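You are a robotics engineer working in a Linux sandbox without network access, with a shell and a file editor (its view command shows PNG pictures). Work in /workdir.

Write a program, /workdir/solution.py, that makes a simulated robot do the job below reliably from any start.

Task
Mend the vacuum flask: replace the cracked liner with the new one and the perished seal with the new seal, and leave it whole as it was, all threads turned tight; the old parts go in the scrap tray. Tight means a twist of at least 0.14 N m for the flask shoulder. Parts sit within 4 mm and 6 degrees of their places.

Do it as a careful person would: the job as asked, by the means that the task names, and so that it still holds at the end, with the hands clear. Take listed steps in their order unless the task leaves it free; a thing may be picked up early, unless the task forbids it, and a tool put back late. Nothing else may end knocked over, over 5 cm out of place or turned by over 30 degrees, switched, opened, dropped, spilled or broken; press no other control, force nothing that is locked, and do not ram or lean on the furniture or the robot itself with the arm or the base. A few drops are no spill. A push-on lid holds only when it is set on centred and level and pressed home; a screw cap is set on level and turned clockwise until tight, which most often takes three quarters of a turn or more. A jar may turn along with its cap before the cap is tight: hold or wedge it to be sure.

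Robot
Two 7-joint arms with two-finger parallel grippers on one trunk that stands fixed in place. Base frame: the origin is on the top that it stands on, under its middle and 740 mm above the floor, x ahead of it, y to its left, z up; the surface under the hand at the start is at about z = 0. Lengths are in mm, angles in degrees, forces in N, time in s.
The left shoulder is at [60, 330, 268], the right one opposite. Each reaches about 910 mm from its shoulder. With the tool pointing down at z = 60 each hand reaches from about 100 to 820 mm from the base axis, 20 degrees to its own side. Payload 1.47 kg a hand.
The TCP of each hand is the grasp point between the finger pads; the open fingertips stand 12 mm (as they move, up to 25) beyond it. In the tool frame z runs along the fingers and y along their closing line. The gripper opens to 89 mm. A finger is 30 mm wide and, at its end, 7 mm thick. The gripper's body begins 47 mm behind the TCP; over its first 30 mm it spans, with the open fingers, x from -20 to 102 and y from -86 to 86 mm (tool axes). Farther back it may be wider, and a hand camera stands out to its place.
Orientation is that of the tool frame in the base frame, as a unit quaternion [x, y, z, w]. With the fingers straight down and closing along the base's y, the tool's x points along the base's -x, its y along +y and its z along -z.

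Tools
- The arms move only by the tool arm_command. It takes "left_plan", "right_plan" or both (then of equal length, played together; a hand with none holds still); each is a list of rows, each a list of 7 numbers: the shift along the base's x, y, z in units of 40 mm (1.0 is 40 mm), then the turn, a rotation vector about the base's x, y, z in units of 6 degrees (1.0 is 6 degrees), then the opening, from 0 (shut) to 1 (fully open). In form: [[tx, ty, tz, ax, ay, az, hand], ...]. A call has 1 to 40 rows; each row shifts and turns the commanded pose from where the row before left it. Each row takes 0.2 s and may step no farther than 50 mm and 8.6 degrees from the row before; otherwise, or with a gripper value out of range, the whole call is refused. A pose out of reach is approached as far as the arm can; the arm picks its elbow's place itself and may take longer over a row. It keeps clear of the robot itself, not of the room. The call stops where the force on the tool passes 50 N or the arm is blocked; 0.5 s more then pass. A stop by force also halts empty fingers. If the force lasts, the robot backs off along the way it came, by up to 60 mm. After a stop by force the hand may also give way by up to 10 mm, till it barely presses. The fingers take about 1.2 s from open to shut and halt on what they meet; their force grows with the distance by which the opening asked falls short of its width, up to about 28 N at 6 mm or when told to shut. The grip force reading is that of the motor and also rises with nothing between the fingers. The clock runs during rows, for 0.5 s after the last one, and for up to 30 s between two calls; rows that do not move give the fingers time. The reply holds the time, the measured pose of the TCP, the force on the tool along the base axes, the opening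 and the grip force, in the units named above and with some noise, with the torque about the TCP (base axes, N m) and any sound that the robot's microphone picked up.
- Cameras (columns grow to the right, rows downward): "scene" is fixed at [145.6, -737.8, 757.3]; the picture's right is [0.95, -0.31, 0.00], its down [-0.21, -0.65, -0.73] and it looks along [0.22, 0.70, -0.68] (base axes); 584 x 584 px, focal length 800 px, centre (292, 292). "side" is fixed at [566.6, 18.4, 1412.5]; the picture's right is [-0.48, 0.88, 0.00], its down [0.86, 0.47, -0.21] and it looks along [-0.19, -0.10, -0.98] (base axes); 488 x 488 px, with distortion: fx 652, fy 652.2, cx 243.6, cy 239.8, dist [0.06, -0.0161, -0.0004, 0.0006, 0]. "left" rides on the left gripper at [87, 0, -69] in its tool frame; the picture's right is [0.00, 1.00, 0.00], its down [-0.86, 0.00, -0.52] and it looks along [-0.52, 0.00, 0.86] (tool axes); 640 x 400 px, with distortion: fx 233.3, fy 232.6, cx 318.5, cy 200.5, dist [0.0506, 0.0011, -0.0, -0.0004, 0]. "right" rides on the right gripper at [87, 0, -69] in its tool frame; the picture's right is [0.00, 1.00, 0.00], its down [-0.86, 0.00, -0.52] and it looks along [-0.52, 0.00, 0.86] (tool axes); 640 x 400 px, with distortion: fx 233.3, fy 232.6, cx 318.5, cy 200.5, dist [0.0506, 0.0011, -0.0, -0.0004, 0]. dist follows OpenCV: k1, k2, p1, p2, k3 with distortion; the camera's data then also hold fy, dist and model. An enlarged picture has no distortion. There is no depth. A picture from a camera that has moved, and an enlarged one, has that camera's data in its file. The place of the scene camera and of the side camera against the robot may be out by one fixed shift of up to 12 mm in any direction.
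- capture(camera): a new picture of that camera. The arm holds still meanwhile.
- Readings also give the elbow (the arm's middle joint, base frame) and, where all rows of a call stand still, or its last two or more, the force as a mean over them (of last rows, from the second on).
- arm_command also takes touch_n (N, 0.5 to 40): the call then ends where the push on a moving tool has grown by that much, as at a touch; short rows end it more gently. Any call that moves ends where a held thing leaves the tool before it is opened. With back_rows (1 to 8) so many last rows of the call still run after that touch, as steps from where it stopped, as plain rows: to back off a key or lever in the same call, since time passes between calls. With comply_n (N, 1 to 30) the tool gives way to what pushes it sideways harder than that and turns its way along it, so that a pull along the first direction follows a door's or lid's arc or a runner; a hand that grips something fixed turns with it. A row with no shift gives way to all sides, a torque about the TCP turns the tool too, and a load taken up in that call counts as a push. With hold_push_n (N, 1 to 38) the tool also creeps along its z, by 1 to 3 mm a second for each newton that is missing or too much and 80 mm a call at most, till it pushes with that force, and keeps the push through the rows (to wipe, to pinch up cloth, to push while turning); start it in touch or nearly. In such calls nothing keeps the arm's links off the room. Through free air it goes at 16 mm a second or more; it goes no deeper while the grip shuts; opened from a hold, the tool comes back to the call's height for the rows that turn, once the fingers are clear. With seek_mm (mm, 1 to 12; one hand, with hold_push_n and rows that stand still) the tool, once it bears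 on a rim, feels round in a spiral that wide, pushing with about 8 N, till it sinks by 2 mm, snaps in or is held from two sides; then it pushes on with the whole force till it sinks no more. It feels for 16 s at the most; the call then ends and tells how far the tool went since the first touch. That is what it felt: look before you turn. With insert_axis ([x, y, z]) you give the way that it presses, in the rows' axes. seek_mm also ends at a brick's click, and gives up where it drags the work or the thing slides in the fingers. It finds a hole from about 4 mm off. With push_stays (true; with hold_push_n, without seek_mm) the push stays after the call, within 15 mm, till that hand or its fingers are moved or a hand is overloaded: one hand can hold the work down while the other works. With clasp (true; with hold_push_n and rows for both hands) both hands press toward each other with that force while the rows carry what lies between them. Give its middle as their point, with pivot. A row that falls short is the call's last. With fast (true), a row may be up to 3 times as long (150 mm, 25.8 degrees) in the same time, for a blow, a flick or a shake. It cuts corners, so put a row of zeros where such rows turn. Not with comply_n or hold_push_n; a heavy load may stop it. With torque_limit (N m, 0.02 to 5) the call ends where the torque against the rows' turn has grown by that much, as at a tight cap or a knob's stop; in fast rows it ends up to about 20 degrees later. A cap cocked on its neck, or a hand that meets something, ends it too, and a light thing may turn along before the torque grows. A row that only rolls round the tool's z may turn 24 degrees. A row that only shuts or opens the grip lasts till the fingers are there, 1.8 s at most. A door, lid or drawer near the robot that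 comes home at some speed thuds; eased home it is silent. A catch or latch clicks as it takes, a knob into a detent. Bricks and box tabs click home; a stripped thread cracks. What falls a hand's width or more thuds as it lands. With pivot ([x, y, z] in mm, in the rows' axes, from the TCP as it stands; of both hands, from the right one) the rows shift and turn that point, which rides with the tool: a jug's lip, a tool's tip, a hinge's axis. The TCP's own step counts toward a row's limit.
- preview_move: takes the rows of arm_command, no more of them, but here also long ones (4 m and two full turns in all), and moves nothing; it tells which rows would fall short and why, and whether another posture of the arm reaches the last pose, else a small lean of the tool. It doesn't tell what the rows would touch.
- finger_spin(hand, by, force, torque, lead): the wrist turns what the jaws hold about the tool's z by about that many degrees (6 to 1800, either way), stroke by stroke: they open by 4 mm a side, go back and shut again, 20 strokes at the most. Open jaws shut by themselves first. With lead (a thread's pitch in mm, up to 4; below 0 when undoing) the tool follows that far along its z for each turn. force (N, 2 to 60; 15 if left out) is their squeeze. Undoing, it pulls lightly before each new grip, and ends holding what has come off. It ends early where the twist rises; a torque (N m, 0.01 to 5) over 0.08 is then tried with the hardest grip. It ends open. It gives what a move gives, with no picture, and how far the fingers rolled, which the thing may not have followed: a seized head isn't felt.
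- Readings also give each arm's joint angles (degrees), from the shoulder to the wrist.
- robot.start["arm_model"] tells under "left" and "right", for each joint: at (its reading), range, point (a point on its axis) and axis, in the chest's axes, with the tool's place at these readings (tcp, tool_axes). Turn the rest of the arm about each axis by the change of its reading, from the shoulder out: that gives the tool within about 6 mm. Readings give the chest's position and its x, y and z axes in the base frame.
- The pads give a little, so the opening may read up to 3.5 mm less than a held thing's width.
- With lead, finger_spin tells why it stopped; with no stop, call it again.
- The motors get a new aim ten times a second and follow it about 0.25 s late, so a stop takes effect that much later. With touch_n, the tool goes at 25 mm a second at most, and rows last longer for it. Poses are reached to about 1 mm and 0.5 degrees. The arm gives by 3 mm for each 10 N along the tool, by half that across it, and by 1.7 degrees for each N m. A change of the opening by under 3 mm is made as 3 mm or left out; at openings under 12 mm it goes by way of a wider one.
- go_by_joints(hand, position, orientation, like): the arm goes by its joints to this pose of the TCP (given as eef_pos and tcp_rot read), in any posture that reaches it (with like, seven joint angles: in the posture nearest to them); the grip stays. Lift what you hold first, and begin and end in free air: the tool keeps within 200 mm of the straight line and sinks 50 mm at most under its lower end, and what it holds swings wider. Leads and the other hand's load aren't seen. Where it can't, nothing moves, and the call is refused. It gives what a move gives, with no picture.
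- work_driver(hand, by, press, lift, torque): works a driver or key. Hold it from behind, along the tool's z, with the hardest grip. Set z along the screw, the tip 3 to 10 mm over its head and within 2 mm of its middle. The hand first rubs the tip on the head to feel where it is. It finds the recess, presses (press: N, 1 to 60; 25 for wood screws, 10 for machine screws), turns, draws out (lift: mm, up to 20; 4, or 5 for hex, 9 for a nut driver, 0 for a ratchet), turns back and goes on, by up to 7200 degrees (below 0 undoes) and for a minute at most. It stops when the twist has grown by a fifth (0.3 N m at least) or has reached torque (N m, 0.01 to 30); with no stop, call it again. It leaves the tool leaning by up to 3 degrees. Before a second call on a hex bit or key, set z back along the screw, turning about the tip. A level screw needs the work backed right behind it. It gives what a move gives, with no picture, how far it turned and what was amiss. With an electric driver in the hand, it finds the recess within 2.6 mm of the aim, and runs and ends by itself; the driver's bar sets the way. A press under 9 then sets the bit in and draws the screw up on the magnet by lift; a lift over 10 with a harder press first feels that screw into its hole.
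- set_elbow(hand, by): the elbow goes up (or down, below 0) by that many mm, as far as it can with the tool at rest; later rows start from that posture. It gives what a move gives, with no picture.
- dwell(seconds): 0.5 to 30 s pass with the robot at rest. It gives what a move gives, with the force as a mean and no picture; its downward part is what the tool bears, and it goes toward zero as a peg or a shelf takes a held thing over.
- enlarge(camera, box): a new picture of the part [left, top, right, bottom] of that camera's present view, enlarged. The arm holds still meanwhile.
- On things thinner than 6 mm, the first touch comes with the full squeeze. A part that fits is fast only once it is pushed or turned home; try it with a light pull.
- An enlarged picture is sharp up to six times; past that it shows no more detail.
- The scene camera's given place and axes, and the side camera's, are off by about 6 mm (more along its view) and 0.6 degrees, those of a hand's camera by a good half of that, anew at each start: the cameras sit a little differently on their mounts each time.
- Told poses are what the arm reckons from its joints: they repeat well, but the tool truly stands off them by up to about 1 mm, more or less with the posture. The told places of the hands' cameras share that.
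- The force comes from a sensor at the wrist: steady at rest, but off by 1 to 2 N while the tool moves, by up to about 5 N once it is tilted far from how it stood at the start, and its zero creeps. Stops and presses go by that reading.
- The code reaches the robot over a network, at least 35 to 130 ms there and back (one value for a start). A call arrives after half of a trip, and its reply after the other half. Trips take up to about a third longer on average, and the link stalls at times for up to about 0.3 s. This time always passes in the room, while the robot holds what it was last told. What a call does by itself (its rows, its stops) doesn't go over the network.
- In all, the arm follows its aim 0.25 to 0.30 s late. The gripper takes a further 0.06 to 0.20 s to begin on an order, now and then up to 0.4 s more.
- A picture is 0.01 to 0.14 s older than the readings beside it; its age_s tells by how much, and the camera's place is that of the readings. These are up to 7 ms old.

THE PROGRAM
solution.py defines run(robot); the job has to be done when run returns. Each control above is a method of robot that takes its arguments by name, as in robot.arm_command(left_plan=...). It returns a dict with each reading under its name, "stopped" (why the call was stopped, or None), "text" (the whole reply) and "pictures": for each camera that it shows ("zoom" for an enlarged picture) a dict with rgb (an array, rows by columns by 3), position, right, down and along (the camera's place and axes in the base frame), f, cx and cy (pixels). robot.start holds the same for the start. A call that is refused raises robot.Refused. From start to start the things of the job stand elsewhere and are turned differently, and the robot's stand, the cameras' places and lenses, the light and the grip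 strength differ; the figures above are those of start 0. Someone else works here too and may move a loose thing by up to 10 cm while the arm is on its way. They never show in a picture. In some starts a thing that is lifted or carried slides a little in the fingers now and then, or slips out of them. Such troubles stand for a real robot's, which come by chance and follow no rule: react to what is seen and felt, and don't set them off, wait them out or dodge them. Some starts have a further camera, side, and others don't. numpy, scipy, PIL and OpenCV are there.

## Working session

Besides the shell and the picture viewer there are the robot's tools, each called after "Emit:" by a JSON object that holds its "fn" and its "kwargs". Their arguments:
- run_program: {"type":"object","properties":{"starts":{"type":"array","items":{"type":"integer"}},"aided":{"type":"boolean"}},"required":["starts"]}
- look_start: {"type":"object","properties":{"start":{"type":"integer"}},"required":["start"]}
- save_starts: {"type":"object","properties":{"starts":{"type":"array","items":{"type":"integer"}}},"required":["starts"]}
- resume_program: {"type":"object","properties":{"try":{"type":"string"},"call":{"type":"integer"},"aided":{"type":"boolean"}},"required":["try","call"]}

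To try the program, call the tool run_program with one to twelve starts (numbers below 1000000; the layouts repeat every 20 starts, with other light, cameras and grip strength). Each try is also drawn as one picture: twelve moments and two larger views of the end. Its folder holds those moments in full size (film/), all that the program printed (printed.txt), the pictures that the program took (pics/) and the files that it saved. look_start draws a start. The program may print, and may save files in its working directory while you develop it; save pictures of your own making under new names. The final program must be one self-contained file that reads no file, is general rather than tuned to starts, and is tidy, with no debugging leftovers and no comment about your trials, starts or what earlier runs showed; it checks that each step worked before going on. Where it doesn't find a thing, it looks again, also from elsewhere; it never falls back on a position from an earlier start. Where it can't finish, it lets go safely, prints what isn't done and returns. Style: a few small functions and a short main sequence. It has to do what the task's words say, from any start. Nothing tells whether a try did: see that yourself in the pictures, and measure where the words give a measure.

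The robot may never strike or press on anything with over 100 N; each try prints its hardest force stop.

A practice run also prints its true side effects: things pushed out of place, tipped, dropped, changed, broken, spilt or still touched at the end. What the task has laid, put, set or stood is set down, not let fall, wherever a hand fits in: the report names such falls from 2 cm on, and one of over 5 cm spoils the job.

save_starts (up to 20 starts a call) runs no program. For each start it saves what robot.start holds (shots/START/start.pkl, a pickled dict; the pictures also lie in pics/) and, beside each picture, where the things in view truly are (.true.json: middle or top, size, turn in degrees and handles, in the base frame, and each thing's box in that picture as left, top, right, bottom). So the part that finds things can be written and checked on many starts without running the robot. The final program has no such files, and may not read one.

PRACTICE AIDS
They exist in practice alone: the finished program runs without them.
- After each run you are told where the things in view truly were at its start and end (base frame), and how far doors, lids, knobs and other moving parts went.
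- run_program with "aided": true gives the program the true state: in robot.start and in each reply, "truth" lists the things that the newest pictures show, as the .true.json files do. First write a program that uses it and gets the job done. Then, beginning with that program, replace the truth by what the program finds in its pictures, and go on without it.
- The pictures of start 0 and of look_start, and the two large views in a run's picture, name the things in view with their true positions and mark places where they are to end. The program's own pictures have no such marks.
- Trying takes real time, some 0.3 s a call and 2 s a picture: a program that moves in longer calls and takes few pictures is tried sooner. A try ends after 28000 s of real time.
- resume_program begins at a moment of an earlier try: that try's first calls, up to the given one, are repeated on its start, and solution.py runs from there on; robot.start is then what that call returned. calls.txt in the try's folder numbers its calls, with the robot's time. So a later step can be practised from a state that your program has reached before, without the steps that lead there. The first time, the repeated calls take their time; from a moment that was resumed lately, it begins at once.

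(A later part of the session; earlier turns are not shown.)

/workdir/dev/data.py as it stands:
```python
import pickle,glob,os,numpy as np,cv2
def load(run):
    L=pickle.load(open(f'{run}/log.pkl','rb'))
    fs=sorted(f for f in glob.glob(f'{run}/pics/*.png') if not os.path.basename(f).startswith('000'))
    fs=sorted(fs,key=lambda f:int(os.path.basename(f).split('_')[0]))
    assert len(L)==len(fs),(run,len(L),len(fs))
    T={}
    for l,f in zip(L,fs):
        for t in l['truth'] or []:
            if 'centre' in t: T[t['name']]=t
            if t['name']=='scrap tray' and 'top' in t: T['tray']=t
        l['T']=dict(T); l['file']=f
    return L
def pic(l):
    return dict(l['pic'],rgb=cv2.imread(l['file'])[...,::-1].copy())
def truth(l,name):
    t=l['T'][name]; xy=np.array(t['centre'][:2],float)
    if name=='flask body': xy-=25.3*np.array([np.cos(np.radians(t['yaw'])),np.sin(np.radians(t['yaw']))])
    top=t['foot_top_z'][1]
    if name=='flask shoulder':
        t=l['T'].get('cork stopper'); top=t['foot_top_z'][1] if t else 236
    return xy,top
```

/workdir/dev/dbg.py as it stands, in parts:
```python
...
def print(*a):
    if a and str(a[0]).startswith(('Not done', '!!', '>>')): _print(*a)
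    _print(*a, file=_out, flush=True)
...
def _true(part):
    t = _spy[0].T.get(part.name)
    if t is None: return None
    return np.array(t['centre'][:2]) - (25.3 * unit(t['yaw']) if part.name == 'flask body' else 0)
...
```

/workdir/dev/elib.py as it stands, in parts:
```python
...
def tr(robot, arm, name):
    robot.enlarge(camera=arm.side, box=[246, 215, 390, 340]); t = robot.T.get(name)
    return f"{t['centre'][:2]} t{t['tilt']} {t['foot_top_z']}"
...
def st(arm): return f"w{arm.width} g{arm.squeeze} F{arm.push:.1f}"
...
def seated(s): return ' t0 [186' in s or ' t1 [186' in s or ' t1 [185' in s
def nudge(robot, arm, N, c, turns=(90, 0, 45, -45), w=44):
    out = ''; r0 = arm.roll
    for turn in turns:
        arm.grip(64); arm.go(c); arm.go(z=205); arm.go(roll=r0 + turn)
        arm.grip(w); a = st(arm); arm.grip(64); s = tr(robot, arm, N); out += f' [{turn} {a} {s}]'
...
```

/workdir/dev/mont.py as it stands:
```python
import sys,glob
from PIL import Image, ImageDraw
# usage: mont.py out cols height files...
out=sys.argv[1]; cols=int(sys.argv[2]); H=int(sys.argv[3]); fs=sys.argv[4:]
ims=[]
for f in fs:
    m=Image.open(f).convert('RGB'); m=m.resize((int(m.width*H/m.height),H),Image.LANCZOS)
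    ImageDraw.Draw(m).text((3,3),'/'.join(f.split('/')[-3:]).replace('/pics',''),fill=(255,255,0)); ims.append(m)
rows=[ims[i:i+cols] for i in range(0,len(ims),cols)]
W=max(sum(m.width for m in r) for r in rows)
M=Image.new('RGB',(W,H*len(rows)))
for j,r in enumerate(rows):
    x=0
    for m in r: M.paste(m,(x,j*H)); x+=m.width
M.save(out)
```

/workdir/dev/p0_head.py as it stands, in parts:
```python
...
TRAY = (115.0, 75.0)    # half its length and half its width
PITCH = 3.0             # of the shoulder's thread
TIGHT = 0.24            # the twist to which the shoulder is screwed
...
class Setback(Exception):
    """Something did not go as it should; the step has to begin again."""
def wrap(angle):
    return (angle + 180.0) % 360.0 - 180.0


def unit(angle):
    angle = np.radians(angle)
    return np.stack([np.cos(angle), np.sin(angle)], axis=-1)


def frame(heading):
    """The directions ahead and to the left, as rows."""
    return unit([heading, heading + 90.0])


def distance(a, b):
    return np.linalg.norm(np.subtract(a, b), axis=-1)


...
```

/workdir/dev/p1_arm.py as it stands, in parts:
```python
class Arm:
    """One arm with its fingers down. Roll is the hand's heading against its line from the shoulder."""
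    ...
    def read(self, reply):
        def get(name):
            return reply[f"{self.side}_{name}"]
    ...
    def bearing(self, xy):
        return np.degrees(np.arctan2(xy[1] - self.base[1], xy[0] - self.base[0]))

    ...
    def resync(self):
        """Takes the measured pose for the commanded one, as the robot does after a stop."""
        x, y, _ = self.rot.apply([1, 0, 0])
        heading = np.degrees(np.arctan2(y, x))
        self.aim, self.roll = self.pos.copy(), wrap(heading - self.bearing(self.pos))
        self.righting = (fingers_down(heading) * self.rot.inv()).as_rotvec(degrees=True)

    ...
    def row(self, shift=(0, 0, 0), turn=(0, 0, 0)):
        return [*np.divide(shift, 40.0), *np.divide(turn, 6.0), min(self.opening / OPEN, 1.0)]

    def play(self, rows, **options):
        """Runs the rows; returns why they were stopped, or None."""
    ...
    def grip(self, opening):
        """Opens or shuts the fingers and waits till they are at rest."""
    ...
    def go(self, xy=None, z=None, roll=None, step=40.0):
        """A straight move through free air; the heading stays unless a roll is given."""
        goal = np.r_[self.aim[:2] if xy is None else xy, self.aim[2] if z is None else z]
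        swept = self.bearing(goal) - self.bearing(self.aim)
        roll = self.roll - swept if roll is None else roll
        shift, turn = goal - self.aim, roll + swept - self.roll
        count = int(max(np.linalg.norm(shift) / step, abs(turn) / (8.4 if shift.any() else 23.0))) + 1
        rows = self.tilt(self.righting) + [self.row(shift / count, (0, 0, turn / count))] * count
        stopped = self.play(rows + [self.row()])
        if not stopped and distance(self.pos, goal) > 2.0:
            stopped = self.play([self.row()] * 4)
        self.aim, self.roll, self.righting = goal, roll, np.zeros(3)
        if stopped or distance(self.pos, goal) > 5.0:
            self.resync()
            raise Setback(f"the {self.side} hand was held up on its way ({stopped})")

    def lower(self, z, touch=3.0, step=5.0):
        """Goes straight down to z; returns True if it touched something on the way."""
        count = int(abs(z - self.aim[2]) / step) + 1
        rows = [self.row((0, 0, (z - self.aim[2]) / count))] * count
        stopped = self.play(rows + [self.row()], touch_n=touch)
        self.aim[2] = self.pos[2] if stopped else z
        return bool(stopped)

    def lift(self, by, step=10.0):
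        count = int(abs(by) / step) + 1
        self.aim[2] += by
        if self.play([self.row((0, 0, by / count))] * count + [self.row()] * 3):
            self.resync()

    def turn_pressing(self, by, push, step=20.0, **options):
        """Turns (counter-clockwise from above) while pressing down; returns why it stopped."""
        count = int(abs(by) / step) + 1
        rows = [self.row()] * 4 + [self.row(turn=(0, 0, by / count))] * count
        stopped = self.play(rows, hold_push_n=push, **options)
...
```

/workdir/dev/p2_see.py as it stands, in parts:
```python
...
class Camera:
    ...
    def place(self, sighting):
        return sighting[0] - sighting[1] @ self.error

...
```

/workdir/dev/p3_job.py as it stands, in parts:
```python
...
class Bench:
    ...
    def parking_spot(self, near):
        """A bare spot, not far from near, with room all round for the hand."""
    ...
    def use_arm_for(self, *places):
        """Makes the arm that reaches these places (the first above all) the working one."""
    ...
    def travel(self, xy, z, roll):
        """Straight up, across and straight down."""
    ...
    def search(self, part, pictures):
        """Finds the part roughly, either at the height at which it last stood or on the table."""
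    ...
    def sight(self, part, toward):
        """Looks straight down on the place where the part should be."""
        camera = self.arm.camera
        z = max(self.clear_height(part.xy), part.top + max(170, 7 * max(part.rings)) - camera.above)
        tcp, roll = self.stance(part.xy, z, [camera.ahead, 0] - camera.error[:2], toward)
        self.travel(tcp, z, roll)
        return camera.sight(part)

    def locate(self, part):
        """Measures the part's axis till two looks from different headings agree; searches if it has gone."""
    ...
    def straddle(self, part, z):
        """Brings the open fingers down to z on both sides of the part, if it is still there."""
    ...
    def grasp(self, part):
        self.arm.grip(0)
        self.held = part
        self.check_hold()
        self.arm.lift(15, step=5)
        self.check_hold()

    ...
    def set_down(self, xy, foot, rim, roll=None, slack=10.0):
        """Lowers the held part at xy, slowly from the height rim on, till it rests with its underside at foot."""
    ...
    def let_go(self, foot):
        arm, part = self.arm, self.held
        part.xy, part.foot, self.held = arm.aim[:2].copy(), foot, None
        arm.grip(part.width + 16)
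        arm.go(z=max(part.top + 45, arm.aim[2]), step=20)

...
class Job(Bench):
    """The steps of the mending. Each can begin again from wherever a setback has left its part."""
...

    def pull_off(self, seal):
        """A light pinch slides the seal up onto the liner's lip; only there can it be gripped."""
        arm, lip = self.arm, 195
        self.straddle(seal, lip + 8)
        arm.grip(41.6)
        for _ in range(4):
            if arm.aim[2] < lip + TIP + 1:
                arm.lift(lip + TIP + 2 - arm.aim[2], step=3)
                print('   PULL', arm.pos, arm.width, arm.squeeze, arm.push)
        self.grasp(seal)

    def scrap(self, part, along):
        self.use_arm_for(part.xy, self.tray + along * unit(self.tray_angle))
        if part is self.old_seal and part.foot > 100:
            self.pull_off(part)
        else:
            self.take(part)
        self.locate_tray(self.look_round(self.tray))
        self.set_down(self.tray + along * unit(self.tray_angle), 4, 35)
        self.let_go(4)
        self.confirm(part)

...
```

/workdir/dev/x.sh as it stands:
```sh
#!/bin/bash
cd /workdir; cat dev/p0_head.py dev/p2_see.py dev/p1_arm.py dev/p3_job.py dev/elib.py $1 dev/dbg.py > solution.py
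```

Emit:
{"fn": "resume_program", "kwargs": {"try": "033_start7", "call": 91, "aided": true}}

```text
start 7: the program ran to its end; ended at 305 s after 87 calls; force stops 0; side effects: none; picture: runs/040_start7/film.png
truly, at the start (base frame, mm): flask body middle [258.0, -64.0, 68.0], turned -69.0 degrees; new liner middle [497.0, -381.0, 96.0], turned -103.0 degrees; new seal middle [424.0, -229.0, 6.0], turned 75.0 degrees; flask cover middle [249.0, -40.0, 207.0], turned -69.0 degrees; flask shoulder middle [249.0, -40.0, 166.0], turned -69.0 degrees; scrap tray top [383.0, 150.0, 4.0], turned 90.0 degrees; scrap tray middle [383.0, 150.0, 18.0], turned -90.0 degrees; flask leaflet middle [634.0, -16.0, 133.0], turned -83.0 degrees
truly, at the end (base frame, mm): flask body middle [268.0, -53.0, 68.0], turned -40.0 degrees; new liner middle [497.0, -381.0, 96.0], turned -103.0 degrees; new seal middle [424.0, -229.0, 6.0], turned 75.0 degrees; pouring ring middle [340.0, -341.0, 88.0], turned -164.0 degrees; cork stopper middle [339.0, -341.0, 84.0], turned -164.0 degrees; flask cover middle [431.0, -93.0, 36.0], turned -178.0 degrees; flask shoulder middle [340.0, -341.0, 43.0], turned -164.0 degrees; cracked liner middle [249.0, -37.0, 103.0], turned -41.0 degrees; perished seal middle [254.0, -39.0, 194.0], turned -47.0 degrees; scrap tray top [383.0, 150.0, 4.0], turned 90.0 degrees; scrap tray middle [383.0, 150.0, 18.0], turned -90.0 degrees; flask leaflet middle [634.0, -16.0, 133.0], turned -83.0 degrees
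>> [248.8 -37.4] [249.0, -37.0] t0 [197.0, 209.0] [ 1.5 -0.6] => [251.0, -36.0] t14 [182.0, 208.0]  [90 w44.0 g0.3 F-0.1 [251.0, -36.0] t12 [183.0, 207.0]] [0 w44.0 g0.2 F-0.1 [250.0, -36.0] t11 [183.0, 207.0]] [45 w44.9 g2.5 F-0.1 [250.0, -37.0] t0 [186.0, 198.0]] 
>> [249.1 -37.1] [249.0, -37.0] t0 [197.0, 209.0] [ 0.1 -1. ] => [255.0, -38.0] t32 [174.0, 215.0]  [90 w44.0 g0.5 F-0.2 [254.0, -39.0] t33 [174.0, 215.0]] [0 w44.0 g0.1 F-0.0 [254.0, -39.0] t35 [173.0, 216.0]] [45 w44.4 g0.8 F0.1 [254.0, -39.0] t35 [173.0, 216.0]] [-45 w44.4 g0.6 F0.1 [254.0, -39.0] t36 [173.0, 216.0]]
```

Emit:
{"fn": "resume_program", "kwargs": {"try": "033_start2", "call": 88, "aided": true}}

```text
start 2: the program ran to its end; ended at 324 s after 110 calls; force stops 0; side effects: none; picture: runs/041_start2/film.png
truly, at the start (base frame, mm): flask body middle [181.0, 50.0, 68.0], turned -130.0 degrees; new liner middle [327.0, -299.0, 96.0], turned -99.0 degrees; new seal middle [323.0, 84.0, 6.0], turned 155.0 degrees; flask cover middle [198.0, 70.0, 207.0], turned -130.0 degrees; flask shoulder middle [198.0, 70.0, 166.0], turned -130.0 degrees; scrap tray top [283.0, 250.0, 4.0], turned 90.0 degrees; scrap tray middle [283.0, 250.0, 18.0], turned -90.0 degrees
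truly, at the end (base frame, mm): flask body middle [190.0, 46.0, 68.0], turned -111.0 degrees; new liner middle [327.0, -299.0, 96.0], turned -99.0 degrees; new seal middle [323.0, 84.0, 6.0], turned 155.0 degrees; pouring ring middle [489.0, -184.0, 88.0], turned 49.0 degrees; cork stopper middle [489.0, -184.0, 84.0], turned 49.0 degrees; flask cover middle [311.0, -84.0, 36.0], turned -130.0 degrees; flask shoulder middle [489.0, -184.0, 43.0], turned 49.0 degrees; cracked liner middle [199.0, 70.0, 103.0], turned -111.0 degrees; perished seal middle [196.0, 69.0, 195.0], turned -104.0 degrees; scrap tray top [283.0, 250.0, 4.0], turned 90.0 degrees; scrap tray middle [283.0, 250.0, 18.0], turned -90.0 degrees; flask leaflet middle [518.0, 139.0, 133.0], turned -91.0 degrees; liner carton middle [327.0, -299.0, 25.0], turned -99.0 degrees
>> [199.5  68.6] [199.0, 70.0] t0 [197.0, 209.0] [0.8 0.1] => [199.0, 70.0] t0 [186.0, 198.0]  
>> [200.2  67.7] [199.0, 69.0] t0 [197.0, 209.0] [ 0.1 -1.5] => [196.0, 69.0] t16 [181.0, 209.0]  [90 w44.4 g0.5 F-0.1 [197.0, 69.0] t15 [182.0, 209.0]] [0 w44.0 g1.0 F-0.3 [197.0, 69.0] t14 [182.0, 208.0]] [45 w44.9 g1.1 F0.0 [197.0, 69.0] t13 [182.0, 208.0]] [-45 w44.9 g2.4 F-0.4 [198.0, 69.0] t0 [186.0, 198.0]] 
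>> [199.8  67.1] [198.0, 69.0] t0 [197.0, 209.0] [-0.8 -0.5] => [195.0, 69.0] t21 [179.0, 212.0]  [90 w44.0 g1.2 F0.1 [196.0, 69.0] t20 [179.0, 211.0]] [0 w44.4 g0.0 F-0.4 [196.0, 69.0] t20 [179.0, 211.0]] [45 w44.9 g1.0 F-0.4 [196.0, 69.0] t20 [179.0, 211.0]] [-45 w44.4 g0.5 F-0.4 [196.0, 69.0] t21 [179.0, 212.0]]
```

```bash
cd /workdir
grep -n "STEP fit_the_seal" -A1 runs/033_start11/log.txt runs/033_start7/log.txt | cut -c1-120; grep -n "^ *16[2-4]\|^ *163" runs/033_start11/calls.txt | head; sed -n '160,166p' runs/033_start7/calls.txt | cut -c1-150
```

```text
runs/033_start11/log.txt:256:STEP fit_the_seal
runs/033_start11/log.txt-257- 164  308.9 r 5  p=[337.9, -200.4, 430.3] h=25 F=[-0.1, 0.5, -0.5] M=[-0.08, -0.01, -0.02] 
--
runs/033_start7/log.txt:254:STEP fit_the_seal
runs/033_start7/log.txt-255- 164  336.3 r 7  p=[341.3, -200.5, 429.6] h=25 F=[0.1, 0.2, 0.0] M=[-0.01, 0.01, -0.01] w=52
162:162 307.3 s arm_command
163:163 307.3 s enlarge
164:164 308.9 s arm_command
160 331.1 s arm_command
161 332.6 s arm_command
162 334.0 s arm_command
163 334.1 s enlarge
164 336.3 s arm_command
165 337.3 s go_by_joints
166 340.0 s arm_command
```

```bash
cd /workdir && cat > dev/e7.py <<'E'


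def run(robot):
    arm = Arm(robot, 'right'); rng = np.random.default_rng(0); arm.opening = 52
    for base in ((250, -100), (380, -200), (300, 60)):
        for mode in ('plain', 'vert', 'vert0', 'wait', 'roll'):
            out = []
            for k in range(3):
                goal = np.add(base, rng.uniform(-15, 15, 2)); arm.go(goal, 330, rng.uniform(-40, 40)); arm.go(z=300)
                es = [distance(goal, arm.pos[:2])]
                for i in range(4):
                    e = goal - arm.pos[:2]
                    if mode == 'plain': rows = [arm.row((*e * 0.7, 0))] + [arm.row()] * 2; arm.aim[:2] += e * 0.7
                    if mode == 'vert': rows = [arm.row((*e * 0.7, 6)), arm.row(), arm.row((0, 0, -3)), arm.row((0, 0, -3))] + [arm.row()] * 2; arm.aim[:2] += e * 0.7
                    if mode == 'vert0': rows = [arm.row((0, 0, 6)), arm.row(), arm.row((0, 0, -3)), arm.row((0, 0, -3))] + [arm.row()] * 2
                    if mode == 'wait': rows = [arm.row()] * 8
                    if mode == 'roll': rows = [arm.row((*e * 0.7, 0))] + [arm.row((*(r * unit(a)), 0)) for r, a in ((2, 0), (3.5, 180), (2.5, 0), (1.5, 180), (.5, 0))] + [arm.row()] * 2; arm.aim[:2] += e * 0.7
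                    arm.play(rows); es.append(distance(goal, arm.pos[:2]))
                out.append(' '.join(f'{e:.1f}' for e in es))
            print('>>', mode, ' | '.join(out))
E
dev/x.sh dev/e7.py
```

```text
(no output)
```

Emit:
{"fn": "resume_program", "kwargs": {"try": "033_start7", "call": 164, "aided": false}}

```text
start 7: the program ran to its end; ended at 876 s after 317 calls; force stops 0; side effects: none; picture: runs/042_start7/film.png
truly, at the start (base frame, mm): flask body middle [258.0, -64.0, 68.0], turned -69.0 degrees; new liner middle [497.0, -381.0, 96.0], turned -103.0 degrees; new seal middle [424.0, -229.0, 6.0], turned 75.0 degrees; flask cover middle [249.0, -40.0, 207.0], turned -69.0 degrees; flask shoulder middle [249.0, -40.0, 166.0], turned -69.0 degrees; scrap tray top [383.0, 150.0, 4.0], turned 90.0 degrees; scrap tray middle [383.0, 150.0, 18.0], turned -90.0 degrees; flask leaflet middle [634.0, -16.0, 133.0], turned -83.0 degrees
truly, at the end (base frame, mm): flask body middle [268.0, -53.0, 68.0], turned -40.0 degrees; new liner middle [250.0, -37.0, 103.0], turned -35.0 degrees; new seal middle [424.0, -229.0, 6.0], turned 75.0 degrees; pouring ring middle [340.0, -341.0, 88.0], turned -164.0 degrees; cork stopper middle [339.0, -341.0, 84.0], turned -164.0 degrees; flask cover middle [431.0, -93.0, 36.0], turned -178.0 degrees; flask shoulder middle [340.0, -341.0, 43.0], turned -164.0 degrees; cracked liner middle [341.0, 164.0, 97.0], turned -43.0 degrees; perished seal middle [430.0, 159.0, 10.0], turned 39.0 degrees; scrap tray top [383.0, 150.0, 4.0], turned 90.0 degrees; scrap tray middle [383.0, 150.0, 18.0], turned -90.0 degrees; flask leaflet middle [634.0, -16.0, 133.0], turned -83.0 degrees
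>> plain 0.4 0.4 0.4 1.1 0.6 | 0.5 0.5 0.6 0.3 0.3 | 0.9 0.5 0.9 0.5 0.7
>> vert 1.0 0.5 0.4 0.6 0.3 | 1.2 0.2 0.1 0.5 0.3 | 1.3 0.6 0.3 0.2 0.2
>> vert0 1.6 1.6 1.2 1.1 1.4 | 1.4 1.6 1.8 1.4 1.7 | 1.8 1.8 2.0 1.5 1.6
>> wait 1.7 1.7 1.6 1.6 1.7 | 2.4 2.4 2.4 2.4 2.4 | 2.0 2.0 2.0 2.0 2.1
>> roll 1.9 0.9 0.2 0.2 0.5 | 2.1 0.3 0.7 0.3 0.6 | 2.0 0.1 0.2 0.5 0.5
>> plain 1.5 1.1 0.4 0.3 0.4 | 2.0 0.9 0.6 0.6 0.8 | 1.5 1.1 0.3 0.2 1.0
>> vert 1.7 0.6 0.7 0.5 0.3 | 1.8 0.6 0.2 0.4 0.4 | 1.8 0.6 0.3 0.7 0.4
>> vert0 1.5 1.3 1.3 1.3 1.2 | 1.3 1.5 1.3 1.2 1.3 | 2.1 1.5 1.7 1.7 1.8
>> wait 2.1 2.1 2.1 2.1 2.1 | 1.9 1.8 1.8 1.8 1.8 | 2.6 2.6 2.6 2.6 2.6
>> roll 1.9 0.6 0.2 0.3 0.5 | 2.1 0.6 0.5 0.8 0.6 | 2.0 1.0 0.4 0.5 0.1
>> plain 2.5 0.3 0.3 0.4 0.3 | 2.3 1.2 0.4 0.3 0.4 | 2.4 0.7 0.2 0.1 0.1
>> vert 2.5 0.7 0.8 0.6 0.4 | 2.2 0.5 0.1 0.3 0.2 | 2.5 0.5 0.6 0.5 0.1
>> vert0 2.2 2.2 2.3 2.0 1.9 | 2.9 2.6 2.0 2.0 1.9 | 2.6 2.6 2.8 2.9 2.9
>> wait 3.0 3.0 3.0 3.0 3.0 | 3.8 3.8 3.8 3.8 3.8 | 3.0 3.0 3.1 3.1 3.1
>> roll 3.3 1.0 0.4 0.1 0.4 | 3.3 1.2 0.6 0.7 0.1 | 3.8 0.7 0.7 0.1 0.4
```

```bash
cd /workdir && python3 - <<'E'
import re,numpy as np
rows=[l for l in open('runs/042_start7/log.txt') if ' p=[' in l]
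P=[(int(l.split()[3]),np.array(eval(re.search(r'p=(\[[^]]*\])',l).group(1))),l) for l in rows]
rng=np.random.default_rng(0); goals=[]
for base in ((250, -100), (380, -200), (300, 60)):
    for m in range(15):
        goals.append(np.add(base, rng.uniform(-15, 15, 2))); rng.uniform(-40,40)
gi=0; out=[]
for i,(n,p,l) in enumerate(P):
    if abs(p[2]-330)<4 and abs(P[i+1][1][2]-300)<4:
        print(gi, np.round(p-np.r_[goals[gi],330],1), np.round(P[i+1][1]-np.r_[goals[gi],300],1), end=' || ' if gi%3<2 else '\n'); gi+=1
E
grep -c NOTE runs/042_start7/log.txt
```

```text
0 [-0.7 -0.3 -0.1] [-0.3 -0.3  0.2] || 1 [-0.1  0.  -0.8] [-0.2 -0.5 -0.3] || 2 [-0.3 -0.3  0. ] [-0.1 -0.9 -0.3]
3 [ 0.  -0.4 -0.2] [-0.6 -0.8 -0.6] || 4 [-0.8 -0.8 -0.4] [-0.9 -0.8 -0.6] || 5 [-1.1 -0.5 -0.3] [-1.  -0.9 -0.5]
6 [-0.5 -1.2 -0.6] [-0.7 -1.5  0. ] || 7 [-1.1 -1.1  0.1] [-0.9 -1.  -0.4] || 8 [-1.2 -0.9  0.1] [-1.6 -0.8 -0.4]
9 [-1.4 -0.9  0. ] [-1.5 -0.7 -0.2] || 10 [-1.5 -0.6 -0.4] [-2.  -1.4 -0.1] || 11 [-1.3 -0.9 -0.1] [-1.7 -1.3  0.2]
12 [-1.8 -0.6 -0.2] [-1.8 -0.7 -0.1] || 13 [-1.4 -0.2 -0.2] [-2.1 -0.5  0.3] || 14 [-1.4 -0.3  0. ] [-1.9 -0.4  0.7]
15 [-1.2 -0.7  0.2] [-1.4 -0.4 -0.3] || 16 [-2.2 -0.4 -0.4] [-1.9 -0.7 -0.5] || 17 [-2.  -0.8  0. ] [-1.4 -0.6  0.4]
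18 [-2.  -0.3  0.2] [-1.6 -0.5  0.3] || 19 [-1.5 -0.   0.3] [-1.8 -0.4 -0.4] || 20 [-1.4 -0.6  0.5] [-1.7 -0.5  0.2]
21 [-1.3 -1.1 -0.2] [-1.  -1.2  0. ] || 22 [-1.7 -1.   0.2] [-1.2 -0.6  0. ] || 23 [-1.8 -0.9  0.3] [-1.9 -1.  -0.1]
24 [-1.3 -1.2  0.2] [-1.6 -1.3 -0.5] || 25 [-1.6 -0.5 -0.3] [-1.7 -0.9  0.3] || 26 [-1.4 -1.3  0.3] [-2.2 -1.5 -0.1]
27 [-1.9 -1.6 -0.1] [-1.4 -1.3 -0.1] || 28 [-1.6 -1.  -0.1] [-1.8 -1.2 -0.3] || 29 [-2.1 -1.2  0. ] [-2.  -0.9  0.4]
30 [-1.6 -1.3  0.3] [-1.9 -1.7  0.6] || 31 [-1.2 -1.9  0.3] [-1.5 -1.8  0.4] || 32 [-1.6 -1.9  0.7] [-1.7 -1.7  0.1]
33 [-1.4 -2.1  0.5] [-1.6 -2.1  0.4] || 34 [-2.  -1.7  0. ] [-1.6 -1.4  0.5] || 35 [-1.  -1.9  0.6] [-1.4 -2.1  0.9]
36 [-0.8 -2.2  0.1] [-1.  -2.   0.9] || 37 [-1.6 -2.2  0.7] [-2.  -2.4  0.7] || 38 [-1.8 -2.2  0.3] [-1.8 -2.  -0.3]
39 [-2.  -2.3  0.7] [-2.  -2.3  0.7] || 40 [-1.5 -2.8  0.7] [-2.8 -2.8  0.3] || 41 [-2.1 -1.8  1.1] [-2.3 -2.2  0.3]
42 [-2.1 -2.6  0.7] [-2.3 -2.1  0.9] || 43 [-2.1 -2.   1.2] [-2.3 -2.4  0.8] || 44 [-1.9 -2.3  0.8] [-2.6 -3.   0.7]
0
```

```bash
cd /workdir
python3 - <<'E'
import sys; sys.path.insert(0,'dev')
from data import *
from scipy.spatial.transform import Rotation as R
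for s in (0,7,11):
    L=load(f'runs/033_start{s}')
    print(s,' '.join('%.1f'%np.degrees(np.arccos(-R.from_quat(l['rot']).apply([0,0,1])[2])) for l in L))
E
```

```text
0 0.1 0.3 0.0 0.1 0.2 0.2 0.1 0.2 0.2 0.1 0.1 0.3 0.2 0.3 0.1 0.2 0.2 0.1 0.3 0.3 0.1 0.1 0.3 0.2 0.3 0.3 0.1 0.3 nan 0.1 0.3 0.2 0.4 0.2 0.3 0.2 0.1 0.1 0.3 0.0 0.1 0.2 0.1 0.3 0.3 0.3 0.2 0.2 0.2 0.1 0.3 0.1 0.2 0.1 0.2 0.0 0.2 0.3 0.1 0.2 nan 0.1 0.2 0.1 0.1 nan 0.4 0.2 0.1 0.1 0.1 0.1 0.0 0.1 0.2 0.2 0.1 0.2 0.3 0.3 0.2 0.2 0.1 0.2 0.2 0.3 0.1 0.2 0.2 0.3 0.3 0.1 0.2 0.3 0.3 0.1 0.1 0.3 0.1
7 0.3 0.3 0.2 0.1 0.2 0.2 0.0 0.1 0.1 0.0 0.3 0.3 0.2 0.2 0.3 0.2 0.2 0.2 0.2 0.2 0.1 0.3 0.2 0.1 0.3 0.2 0.1 0.2 0.2 0.1 0.3 0.2 0.2 0.3 0.3 0.1 0.3 0.3 0.1 0.1 0.2 0.3 0.2 0.3 0.3 0.3 0.1 0.2 0.1 0.2 0.3 0.2 0.2 0.2 0.0 0.1 0.2 0.2 0.2 0.2
11 0.1 0.2 0.0 0.1 0.2 0.3 0.3 0.2 0.1 0.3 0.1 0.0 0.2 0.1 0.3 0.3 0.2 0.2 0.3 0.1 0.2 0.2 0.1 0.0 0.1 0.2 0.2 0.1 0.3 0.1 0.0 nan 0.4 0.2 0.2 0.1 0.0 0.2 0.2 0.2 0.1 0.1 0.1 0.2 0.1 0.4 0.3 0.1<stdin>:6: RuntimeWarning: invalid value encountered in arccos
```

```bash
cd /workdir && python3 - <<'E'
s=open('dev/p1_arm.py').read()
s=s.replace("shift, turn = goal - self.aim, roll + swept - self.roll","shift, turn = goal - (self.aim + self.pos) / 2, roll + swept - self.roll")
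s=s.replace('''    def lower(self''','''    def centre(self, xy):
        """Corrects the place till the reading is within a fraction of a millimetre."""
        for _ in range(8):
            if distance(self.pos[:2], xy) > 0.35:
                self.go(xy)

    def lower(self''')
s=s.replace('''    def lift(self, by, step=10.0):
        count = int(abs(by) / step) + 1
        self.aim[2] += by
        if self.play([self.row((0, 0, by / count))] * count + [self.row()] * 3):
            self.resync()
''','''    def lift(self, by, step=10.0):
        """Goes straight up, also past a stop for a slipping load, and rests for a steady force reading."""
        z = self.aim[2] + by
        for _ in range(3):
            count = int(abs(z - self.aim[2]) / step) + 1
            if not self.play([self.row((0, 0, (z - self.aim[2]) / count))] * count + [self.row()] * 3):
                self.aim[2] = z
                return
            self.resync()
''')
open('dev/p1_arm.py','w').write(s)
s=open('dev/p3_job.py').read()
i=s.index('    def pull_off'); j=s.index('    def scrap(')
s=s[:i]+'''    def pull_off(self, seal):
        """A light pinch slides the seal up onto the liner's lip. Squeezed any lower, it clamps the liner."""
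        arm = self.arm
        self.straddle(seal, LIP - 6)
        empty = arm.push
        for pinch in (42.0, 41.6, 42.3, 41.2):
            for opening in (pinch, pinch, pinch, 38):
                arm.grip(opening)
                arm.lift(8.4, step=3)
                print('   PULL', opening, arm.pos[2], arm.width, arm.squeeze, round(arm.push - empty, 1))
                if arm.push < empty - 1.3:
                    arm.lower(LIP - 10)
                    break
            else:
                if arm.width < 39.5 and arm.squeeze < 5:
                    return self.grasp(seal)
            arm.grip(60)
            arm.lower(LIP - 6)
        raise Setback(f"the {seal.name} does not come off")

'''+s[j:]
open('dev/p3_job.py','w').write(s)
s=open('dev/p0_head.py').read()
s=s.replace("PITCH = 3.0 ","LIP = 195.0             # height of the lip of a liner that stands in the flask\nPITCH = 3.0 ")
open('dev/p0_head.py','w').write(s)
E
cat >> dev/elib.py <<'E'
def job_from_truth(robot, side):
    job = Job(robot); job.arm = getattr(job, side); arm = job.arm; arm.opening = arm.width
    for c in ('scene', side): robot.capture(camera=c)
    for p in job.parts:
        t = robot.T.get(p.name)
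        if t: p.xy = _true(p); p.foot = t['foot_top_z'][0]
    if 'cork stopper' in robot.T: job.shoulder.foot = robot.T['cork stopper']['foot_top_z'][1] - 113
    if robot.tray: job.tray = np.array(robot.tray[:2], float)
    return job
E
cat > dev/e8.py <<'E'


def run(robot):
    job = job_from_truth(robot, 'right'); arm = job.arm; seal, liner = job.new_seal, job.new_liner; N = seal.name
    rng = np.random.default_rng(1)
    job.use_arm_for(seal.xy, liner.xy)
    for off in [(0, 0), (0, 1), (0, -1), (0, 0), (0, 2), (0, -2), (0.8, 0), (-0.8, 0), (1.5, 0), (-1.5, 0)]:
        job.straddle(seal, 25); a0 = (seal.xy - arm.pos[:2]) @ unit(arm.heading)
        job.grasp(seal); robot.enlarge(camera=arm.side, box=[246, 190, 390, 315])
        job.locate(liner)
        job.set_down(liner.xy, liner.top, liner.top); F = frame(arm.heading); zt = arm.pos[2]
        arm.lift(1); arm.centre(liner.xy - a0 * F[0] + off @ F)
        arm.grip(44.5); got = F @ (arm.pos[:2] - liner.xy) + [a0, 0]; s1 = tr(robot, arm, N)
        arm.play([arm.row((*(k * F[1]), -1)) for k in (0.75, 0.75, 0, -0.75, -0.75, -0.75, -0.75, 0, 0.75, 0.75)]); arm.aim[2] -= 10
        s2 = tr(robot, arm, N)
        arm.grip(60); s = tr(robot, arm, N)
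        job.let_go(186); rec = ''
        for k in range(3):
            if seated(s): break
            sg = job.sight(seal, arm.heading)
            if sg is None: rec += ' unseen'; break
            d = arm.camera.place(sg) - liner.xy; ang = np.degrees(np.arctan2(d[1], d[0])); rec += f' [shift {np.linalg.norm(d):.1f} ang {ang:.0f}'
            roll = min((wrap(ang + t - arm.bearing(liner.xy)) for t in (90, -90)), key=abs)
            arm.opening = 66; job.travel(liner.xy - 1.5 * unit(ang), 235, roll); arm.lower(205); arm.grip(44); rec += ' ' + st(arm); arm.grip(60)
            s = tr(robot, arm, N); rec += f' {s}]'; arm.go(z=240)
        print('>>', np.round(liner.xy, 1), round(zt, 1), got, '=>', s1.split('] ')[1], '>', s2.split('] ')[1], '>', s if not rec else '', rec)
        try:
            job.pull_off(seal)
        except Setback as e:
            print('>> PULL FAILED', e, tr(robot, arm, N)); break
        job.set_down(job.parking_spot(liner.xy + rng.uniform(-200, 200, 2)), 0, 0); job.let_go(0)
E
dev/x.sh dev/e8.py
```

```text
(no output)
```

Emit:
{"fn": "resume_program", "kwargs": {"try": "033_start7", "call": 164, "aided": true}}

```text
start 7: the program crashed; ended at 354 s after 11 calls; force stops 0; side effects: none; picture: runs/043_start7/film.png
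truly, at the start (base frame, mm): flask body middle [258.0, -64.0, 68.0], turned -69.0 degrees; new liner middle [497.0, -381.0, 96.0], turned -103.0 degrees; new seal middle [424.0, -229.0, 6.0], turned 75.0 degrees; flask cover middle [249.0, -40.0, 207.0], turned -69.0 degrees; flask shoulder middle [249.0, -40.0, 166.0], turned -69.0 degrees; scrap tray top [383.0, 150.0, 4.0], turned 90.0 degrees; scrap tray middle [383.0, 150.0, 18.0], turned -90.0 degrees; flask leaflet middle [634.0, -16.0, 133.0], turned -83.0 degrees
truly, at the end (base frame, mm): flask body middle [268.0, -53.0, 68.0], turned -40.0 degrees; new liner middle [250.0, -37.0, 103.0], turned -35.0 degrees; new seal middle [497.0, -279.0, 6.0], turned 75.0 degrees; pouring ring middle [340.0, -341.0, 88.0], turned -164.0 degrees; cork stopper middle [339.0, -341.0, 84.0], turned -164.0 degrees; flask cover middle [431.0, -93.0, 36.0], turned -178.0 degrees; flask shoulder middle [340.0, -341.0, 43.0], turned -164.0 degrees; cracked liner middle [341.0, 164.0, 97.0], turned -43.0 degrees; perished seal middle [430.0, 159.0, 10.0], turned 39.0 degrees; scrap tray top [383.0, 150.0, 4.0], turned 90.0 degrees; liner carton middle [496.0, -381.0, 25.0], turned -103.0 degrees; flask leaflet middle [634.0, -16.0, 133.0], turned -83.0 degrees; scrap tray middle [383.0, 150.0, 18.0], turned -90.0 degrees; spares carton middle [683.0, -580.0, 60.0], turned -86.0 degrees
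!! Traceback (most recent call last):
  File "solution.py", line 1001, in run
    _run(spy)
    ~~~~^^^^^
  File "solution.py", line 885, in run
    job.straddle(seal, 25); a0 = (seal.xy - arm.pos[:2]) @ unit(arm.heading)
    ~~~~~~~~~~~~^^^^^^^^^^
  File "solution.py", line 523, in straddle
    raise Setback(f"the {part.name} has been moved")
<run_path>.Setback: the new seal has been moved

Traceback (most recent call last):
  File "solution.py", line 1001, in run
    _run(spy)
    ~~~~^^^^^
  File "solution.py", line 885, in run
    job.straddle(seal, 25); a0 = (seal.xy - arm.pos[:2]) @ unit(arm.heading)
    ~~~~~~~~~~~~^^^^^^^^^^
  File "solution.py", line 523, in straddle
    raise Setback(f"the {part.name} has been moved")
<run_path>.Setback: the new seal has been moved
```

```bash
cd /workdir && python3 - <<'E'
s=open('dev/e8.py').read()
s=s.replace("        job.straddle(seal, 25); a0","        try: job.straddle(seal, 25)\n        except Setback as e: print('>>', e); job.straddle(seal, 25)\n        a0")
open('dev/e8.py','w').write(s)
E
dev/x.sh dev/e8.py
```

```text
(no output)
```

Emit:
{"fn": "resume_program", "kwargs": {"try": "033_start7", "call": 164, "aided": true}}

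```text
start 7: the program ran to its end; ended at 519 s after 119 calls; force stops 0; side effects: none; picture: runs/044_start7/film.png
truly, at the start (base frame, mm): flask body middle [258.0, -64.0, 68.0], turned -69.0 degrees; new liner middle [497.0, -381.0, 96.0], turned -103.0 degrees; new seal middle [424.0, -229.0, 6.0], turned 75.0 degrees; flask cover middle [249.0, -40.0, 207.0], turned -69.0 degrees; flask shoulder middle [249.0, -40.0, 166.0], turned -69.0 degrees; scrap tray top [383.0, 150.0, 4.0], turned 90.0 degrees; scrap tray middle [383.0, 150.0, 18.0], turned -90.0 degrees; flask leaflet middle [634.0, -16.0, 133.0], turned -83.0 degrees
truly, at the end (base frame, mm): flask body middle [268.0, -53.0, 68.0], turned -40.0 degrees; new liner middle [248.0, -35.0, 103.0], turned -33.0 degrees; new seal middle [244.0, -31.0, 194.0], turned 117.0 degrees; pouring ring middle [340.0, -341.0, 88.0], turned -164.0 degrees; cork stopper middle [339.0, -341.0, 84.0], turned -164.0 degrees; flask cover middle [431.0, -93.0, 36.0], turned -178.0 degrees; flask shoulder middle [340.0, -341.0, 43.0], turned -164.0 degrees; cracked liner middle [341.0, 164.0, 97.0], turned -43.0 degrees; perished seal middle [430.0, 159.0, 10.0], turned 39.0 degrees; scrap tray top [383.0, 150.0, 4.0], turned 90.0 degrees; scrap tray middle [383.0, 150.0, 18.0], turned -90.0 degrees; flask leaflet middle [634.0, -16.0, 133.0], turned -83.0 degrees
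>> the new seal has been moved
>> [248.8 -36.5] 220.9 [0.9 0.3] => t28 [179.0, 211.0] > t37 [174.0, 215.0] >   [shift 5.1 ang 136 w44.4 g1.3 F0.4 [246.0, -32.0] t38 [174.0, 213.0]] [shift 5.5 ang 132 w44.4 g1.4 F0.2 [246.0, -32.0] t40 [174.0, 213.0]] [shift 4.4 ang 130 w44.4 g0.4 F0.4 [246.0, -33.0] t37 [174.0, 213.0]]
>> PULL FAILED the new seal does not come off [244.0, -31.0] t36 [174.0, 214.0]
```

```bash
cd /workdir && awk '/straddle:new seal/{n++} n>=2' runs/044_start7/log.txt | head -44 | cut -c1-170 | sed 's/ j=\[[^]]*\]//; s/ M=\[[^]]*\]//' | grep -v "T flask\|T scrap\|T tray\|T cork\|T pour\|T liner\|PEAK"; grep PULL runs/044_start7/log.txt; python3 - <<'E'
import sys,subprocess; sys.path.insert(0,'dev')
from data import *
L=load('runs/044_start7'); k=[i for i,l in enumerate(L) if l['tag']==':' and l['kind']=='enlarge']
subprocess.run(['python3','dev/mont.py','/tmp/m.png','3','330']+[L[i]['file'] for i in k[:5]]+[L[k[3]+1]['file']])
E
```

```text
  25 r capture straddle:new seal
  26  382.3 r 5 {'touch_n': 3.0} p=[496.2, -277.9, 25.3] h=10 F=[0.1, 0.3, -0.2] w=66.5 g=0.1
  27  384.9 r 3  p=[496.4, -277.8, 25.8] h=10 F=[-0.68, 0.29, 1.79] w=20.7 g=26.4
  28  387.0 r 7  p=[496.5, -277.9, 39.7] h=10 F=[-0.01, 0.3, -0.33] w=20.7 g=26.2
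  29 r enlarge :
      T new seal [497.0, -278.0, 20.0] yaw 77.0 tilt 0 [14.0, 26.0]
  30  390.2 r 12  p=[496.0, -277.9, 300.2] h=10 F=[0.0, 0.3, -0.3] w=20.7 g=26.2
  31  394.2 r 17  p=[315.5, -92.7, 299.8] h=140 F=[0.1, 0.3, -0.2] w=20.7 g=26.8
  32 r enlarge locate:new liner
      T new seal [315.0, -92.0, 280.0] yaw -153.0 tilt 0 [274.0, 286.0]
   SIGHT new liner [248.99, -36.42]
  33  399.7 r 23  p=[183.3, 19.0, 299.4] h=-40 F=[0.0, 0.2, -0.2] w=20.7 g=26.7
  34 r enlarge locate:new liner
      T new seal [184.0, 19.0, 280.0] yaw 27.0 tilt 0 [274.0, 286.0]
   SIGHT new liner [248.52, -36.61]
   LOCATED new liner [248.76, -36.51] err [-1.2  0.5] cam [1.43, 0.15, 0.07, 0.13]
  35  403.2 r 13  p=[248.3, -35.5, 300.0] h=60 F=[0.0, 0.2, -0.3] w=20.7 g=26.7
  36  404.6 r 4  p=[248.2, -36.1, 234.7] h=60 F=[0.0, 0.2, -0.5] w=20.7 g=26.8
  37  405.9 r 3 {'touch_n': 2.5} p=[248.5, -36.1, 227.5] h=60 F=[0.0, 0.2, -0.3] w=20.7 g=26.3
  38  407.7 r 10 {'touch_n': 1.5} p=[248.6, -35.8, 220.9] h=60 F=[-0.1, 0.3, 0.2] w=20.7 g=26.1 STOP stopped in row 6
  39  409.1 r 4  p=[248.8, -35.9, 221.9] h=60 F=[-0.01, 0.28, -0.26] w=20.7 g=26.9
  40  410.2 r 2  p=[248.0, -36.5, 221.8] h=60 F=[0.0, 0.3, -0.2] w=20.7 g=26.6
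  41  411.2 r 2  p=[248.8, -37.3, 221.7] h=60 F=[0.0, 0.3, -0.2] w=20.7 g=26.4
  42  412.3 r 2  p=[248.7, -37.2, 221.7] h=60 F=[0.0, 0.4, -0.3] w=20.7 g=27.0
  43  413.4 r 2  p=[248.9, -35.6, 221.9] h=60 F=[-0.1, 0.3, -0.2] w=21.2 g=26.1
  44  414.4 r 2  p=[248.6, -37.2, 221.7] h=60 F=[0.0, 0.3, -0.3] w=20.7 g=26.0
  45  415.5 r 2  p=[248.3, -36.5, 222.6] h=60 F=[-0.1, 0.4, -0.3] w=20.7 g=26.6
  46  416.5 r 2  p=[248.8, -37.2, 221.5] h=60 F=[-0.2, 0.4, 0.0] w=20.7 g=27.0
  47  417.6 r 2  p=[248.9, -35.7, 222.5] h=60 F=[-0.1, 0.3, -0.2] w=21.2 g=26.3
  48  419.2 r 3  p=[248.9, -35.7, 222.4] h=60 F=[-0.16, 0.24, -0.15] w=44.4 g=0.1
  49 r enlarge :
      T new seal [247.0, -33.0, 195.0] yaw 128.0 tilt 28 [179.0, 211.0]
  50  422.0 r 10  p=[248.6, -36.3, 212.2] h=60 F=[-0.4, 0.1, 0.6] w=44.4 g=0.1
  51 r enlarge :
      T new seal [246.0, -33.0, 194.0] yaw 125.0 tilt 37 [174.0, 215.0]
  52  423.8 r 3  p=[248.6, -36.3, 212.0] h=60 F=[0.06, 0.31, 0.01] w=60.4 g=0.0
  53 r enlarge :
  54  425.3 r 3  p=[248.6, -36.3, 212.0] h=60 F=[0.14, 0.31, -0.07] w=60.4 g=0.0
  55  426.5 r 3  p=[248.5, -36.6, 243.2] h=60 F=[0.0, 0.4, -0.3] w=60.4 g=0.1
  56  428.0 r 4  p=[249.0, -37.0, 300.5] h=60 F=[-0.2, 0.3, -0.3] w=60.4 g=0.1
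  57  429.4 r 4  p=[205.3, -110.4, 299.4] h=60 F=[-0.1, 0.4, -0.2] w=60.4 g=0.1
   PULL 42.0 196.5 43.5 2.6 -2.0
   PULL 41.6 197.1 43.5 5.3 -2.0
   PULL 42.3 197.0 43.5 3.1 -2.0
   PULL 41.2 197.0 43.2 5.0 -2.1
>> PULL FAILED the new seal does not come off [244.0, -31.0] t36 [174.0, 214.0]
```

View /tmp/m.png

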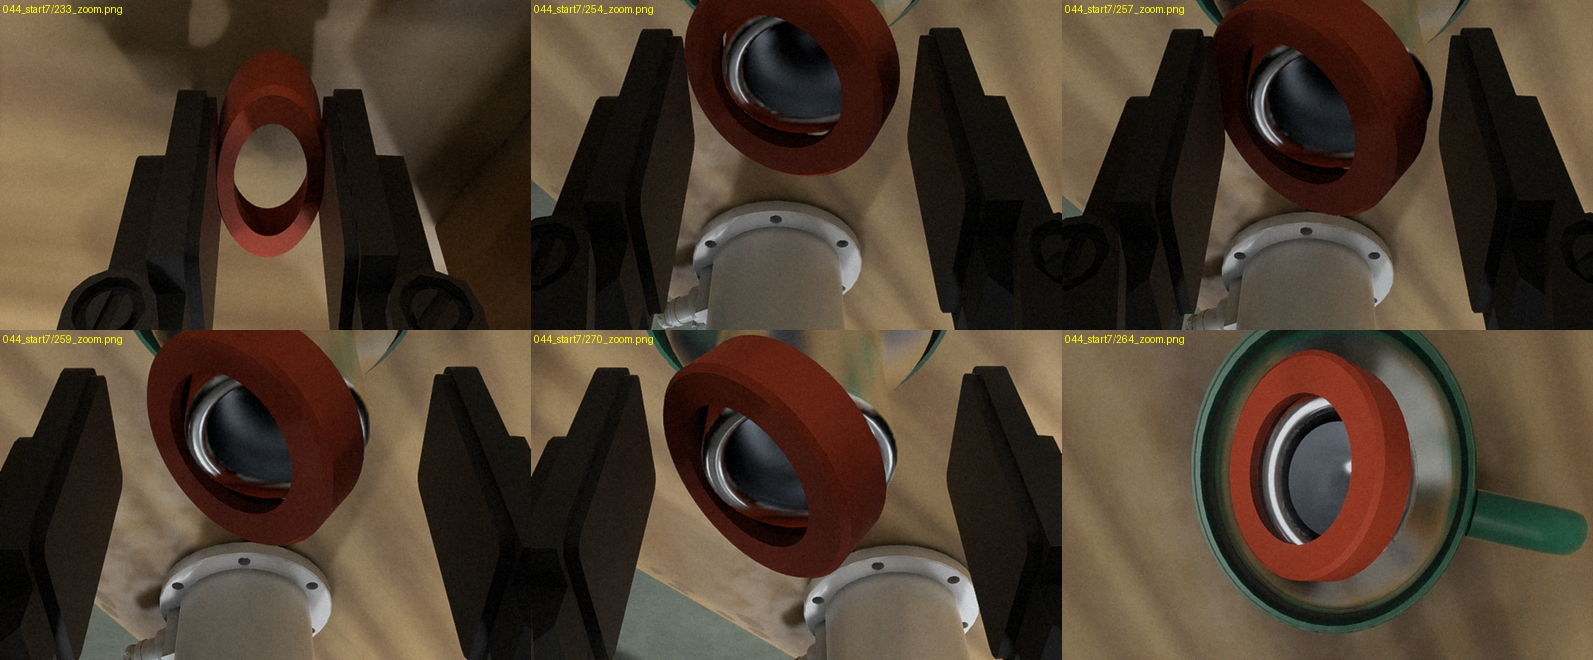

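```bash
cd /workdir
grep -n "" runs/044_start7/calls.txt | sed -n '198,200p;278,284p'; grep -n "^ *[0-9]* .*" runs/044_start7/log.txt | tail -3 | cut -c1-120
cat > dev/e9.py <<'E'


def run(robot):
    job = job_from_truth(robot, 'right'); arm = job.arm; seal, liner = job.new_seal, job.new_liner; N = seal.name
    arm.grip(64); arm.go(z=245)
    for pinch in (42, 41.5, 41, 42):
        sg = job.sight(seal, arm.heading); xy = arm.camera.place(sg); d = xy - liner.xy; ang = np.degrees(np.arctan2(d[1], d[0]))
        roll = min((wrap(ang + t - arm.bearing(liner.xy)) for t in (0, 180)), key=abs)
        arm.opening = 66; job.travel(xy, 235, roll); arm.lower(189); f0 = arm.push
        print('>> shift', d, ang, tr(robot, arm, N))
        for o in (pinch, pinch, pinch, 38):
            arm.grip(o); arm.lift(8.4, step=3); print('>>  ', o, arm.pos[2], st(arm), tr(robot, arm, N))
            if arm.push < f0 - 1.3: arm.lower(185); break
        else:
            if arm.width < 39.5:
                arm.grip(0); arm.lift(15); print('>> shut', st(arm), tr(robot, arm, N)); break
        arm.grip(64); arm.go(z=245)
E
dev/x.sh dev/e9.py
```

```text
198:198 399.8 s enlarge
199:199 403.2 s arm_command
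200:200 404.6 s arm_command
278:278 512.4 s arm_command
279:279 514.3 s arm_command
280:280 515.7 s arm_command
281:281 517.4 s arm_command
282:282 518.4 s arm_command
283:283 518.5 s enlarge
179: 119 r enlarge :
180:      T new liner [248.0, -35.0, 103.0] yaw -33.0 tilt 0 [10.0, 195.0]
181:      T new seal [244.0, -31.0, 194.0] yaw 117.0 tilt 36 [174.0, 214.0]
```

Emit:
{"fn": "resume_program", "kwargs": {"try": "044_start7", "call": 283, "aided": true}}

```text
start 7: the program ran to its end; ended at 551 s after 27 calls; force stops 0; side effects: new seal is still touched; picture: runs/045_start7/film.png
truly, at the start (base frame, mm): flask body middle [258.0, -64.0, 68.0], turned -69.0 degrees; new liner middle [497.0, -381.0, 96.0], turned -103.0 degrees; new seal middle [424.0, -229.0, 6.0], turned 75.0 degrees; flask cover middle [249.0, -40.0, 207.0], turned -69.0 degrees; flask shoulder middle [249.0, -40.0, 166.0], turned -69.0 degrees; scrap tray top [383.0, 150.0, 4.0], turned 90.0 degrees; scrap tray middle [383.0, 150.0, 18.0], turned -90.0 degrees; flask leaflet middle [634.0, -16.0, 133.0], turned -83.0 degrees
truly, at the end (base frame, mm): flask body middle [268.0, -53.0, 68.0], turned -40.0 degrees; new liner middle [248.0, -35.0, 103.0], turned -33.0 degrees; new seal middle [241.0, -26.0, 217.0], turned 114.0 degrees; pouring ring middle [340.0, -341.0, 88.0], turned -164.0 degrees; cork stopper middle [339.0, -341.0, 84.0], turned -164.0 degrees; flask cover middle [431.0, -93.0, 36.0], turned -178.0 degrees; flask shoulder middle [340.0, -341.0, 43.0], turned -164.0 degrees; cracked liner middle [341.0, 164.0, 97.0], turned -43.0 degrees; perished seal middle [430.0, 159.0, 10.0], turned 39.0 degrees; scrap tray top [383.0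, 150.0, 4.0], turned 90.0 degrees; scrap tray middle [383.0, 150.0, 18.0], turned -90.0 degrees; flask leaflet middle [634.0, -16.0, 133.0], turned -83.0 degrees
>> shift [-4.4  5.4] 129.68978125337566 [244.0, -31.0] t36 [174.0, 214.0]
>>   42 197.7 w42.8 g1.4 F-0.2 [244.0, -30.0] t36 [181.0, 221.0]
>>   42 205.9 w42.3 g0.3 F-0.1 [245.0, -30.0] t37 [187.0, 227.0]
>>   42 214.0 w42.3 g0.4 F-0.1 [245.0, -30.0] t37 [195.0, 235.0]
>>   38 222.1 w36.7 g1.1 F-0.2 [244.0, -30.0] t33 [186.0, 224.0]
>> shut w20.4 g27.7 F-0.1 [241.0, -26.0] t24 [201.0, 233.0]
```

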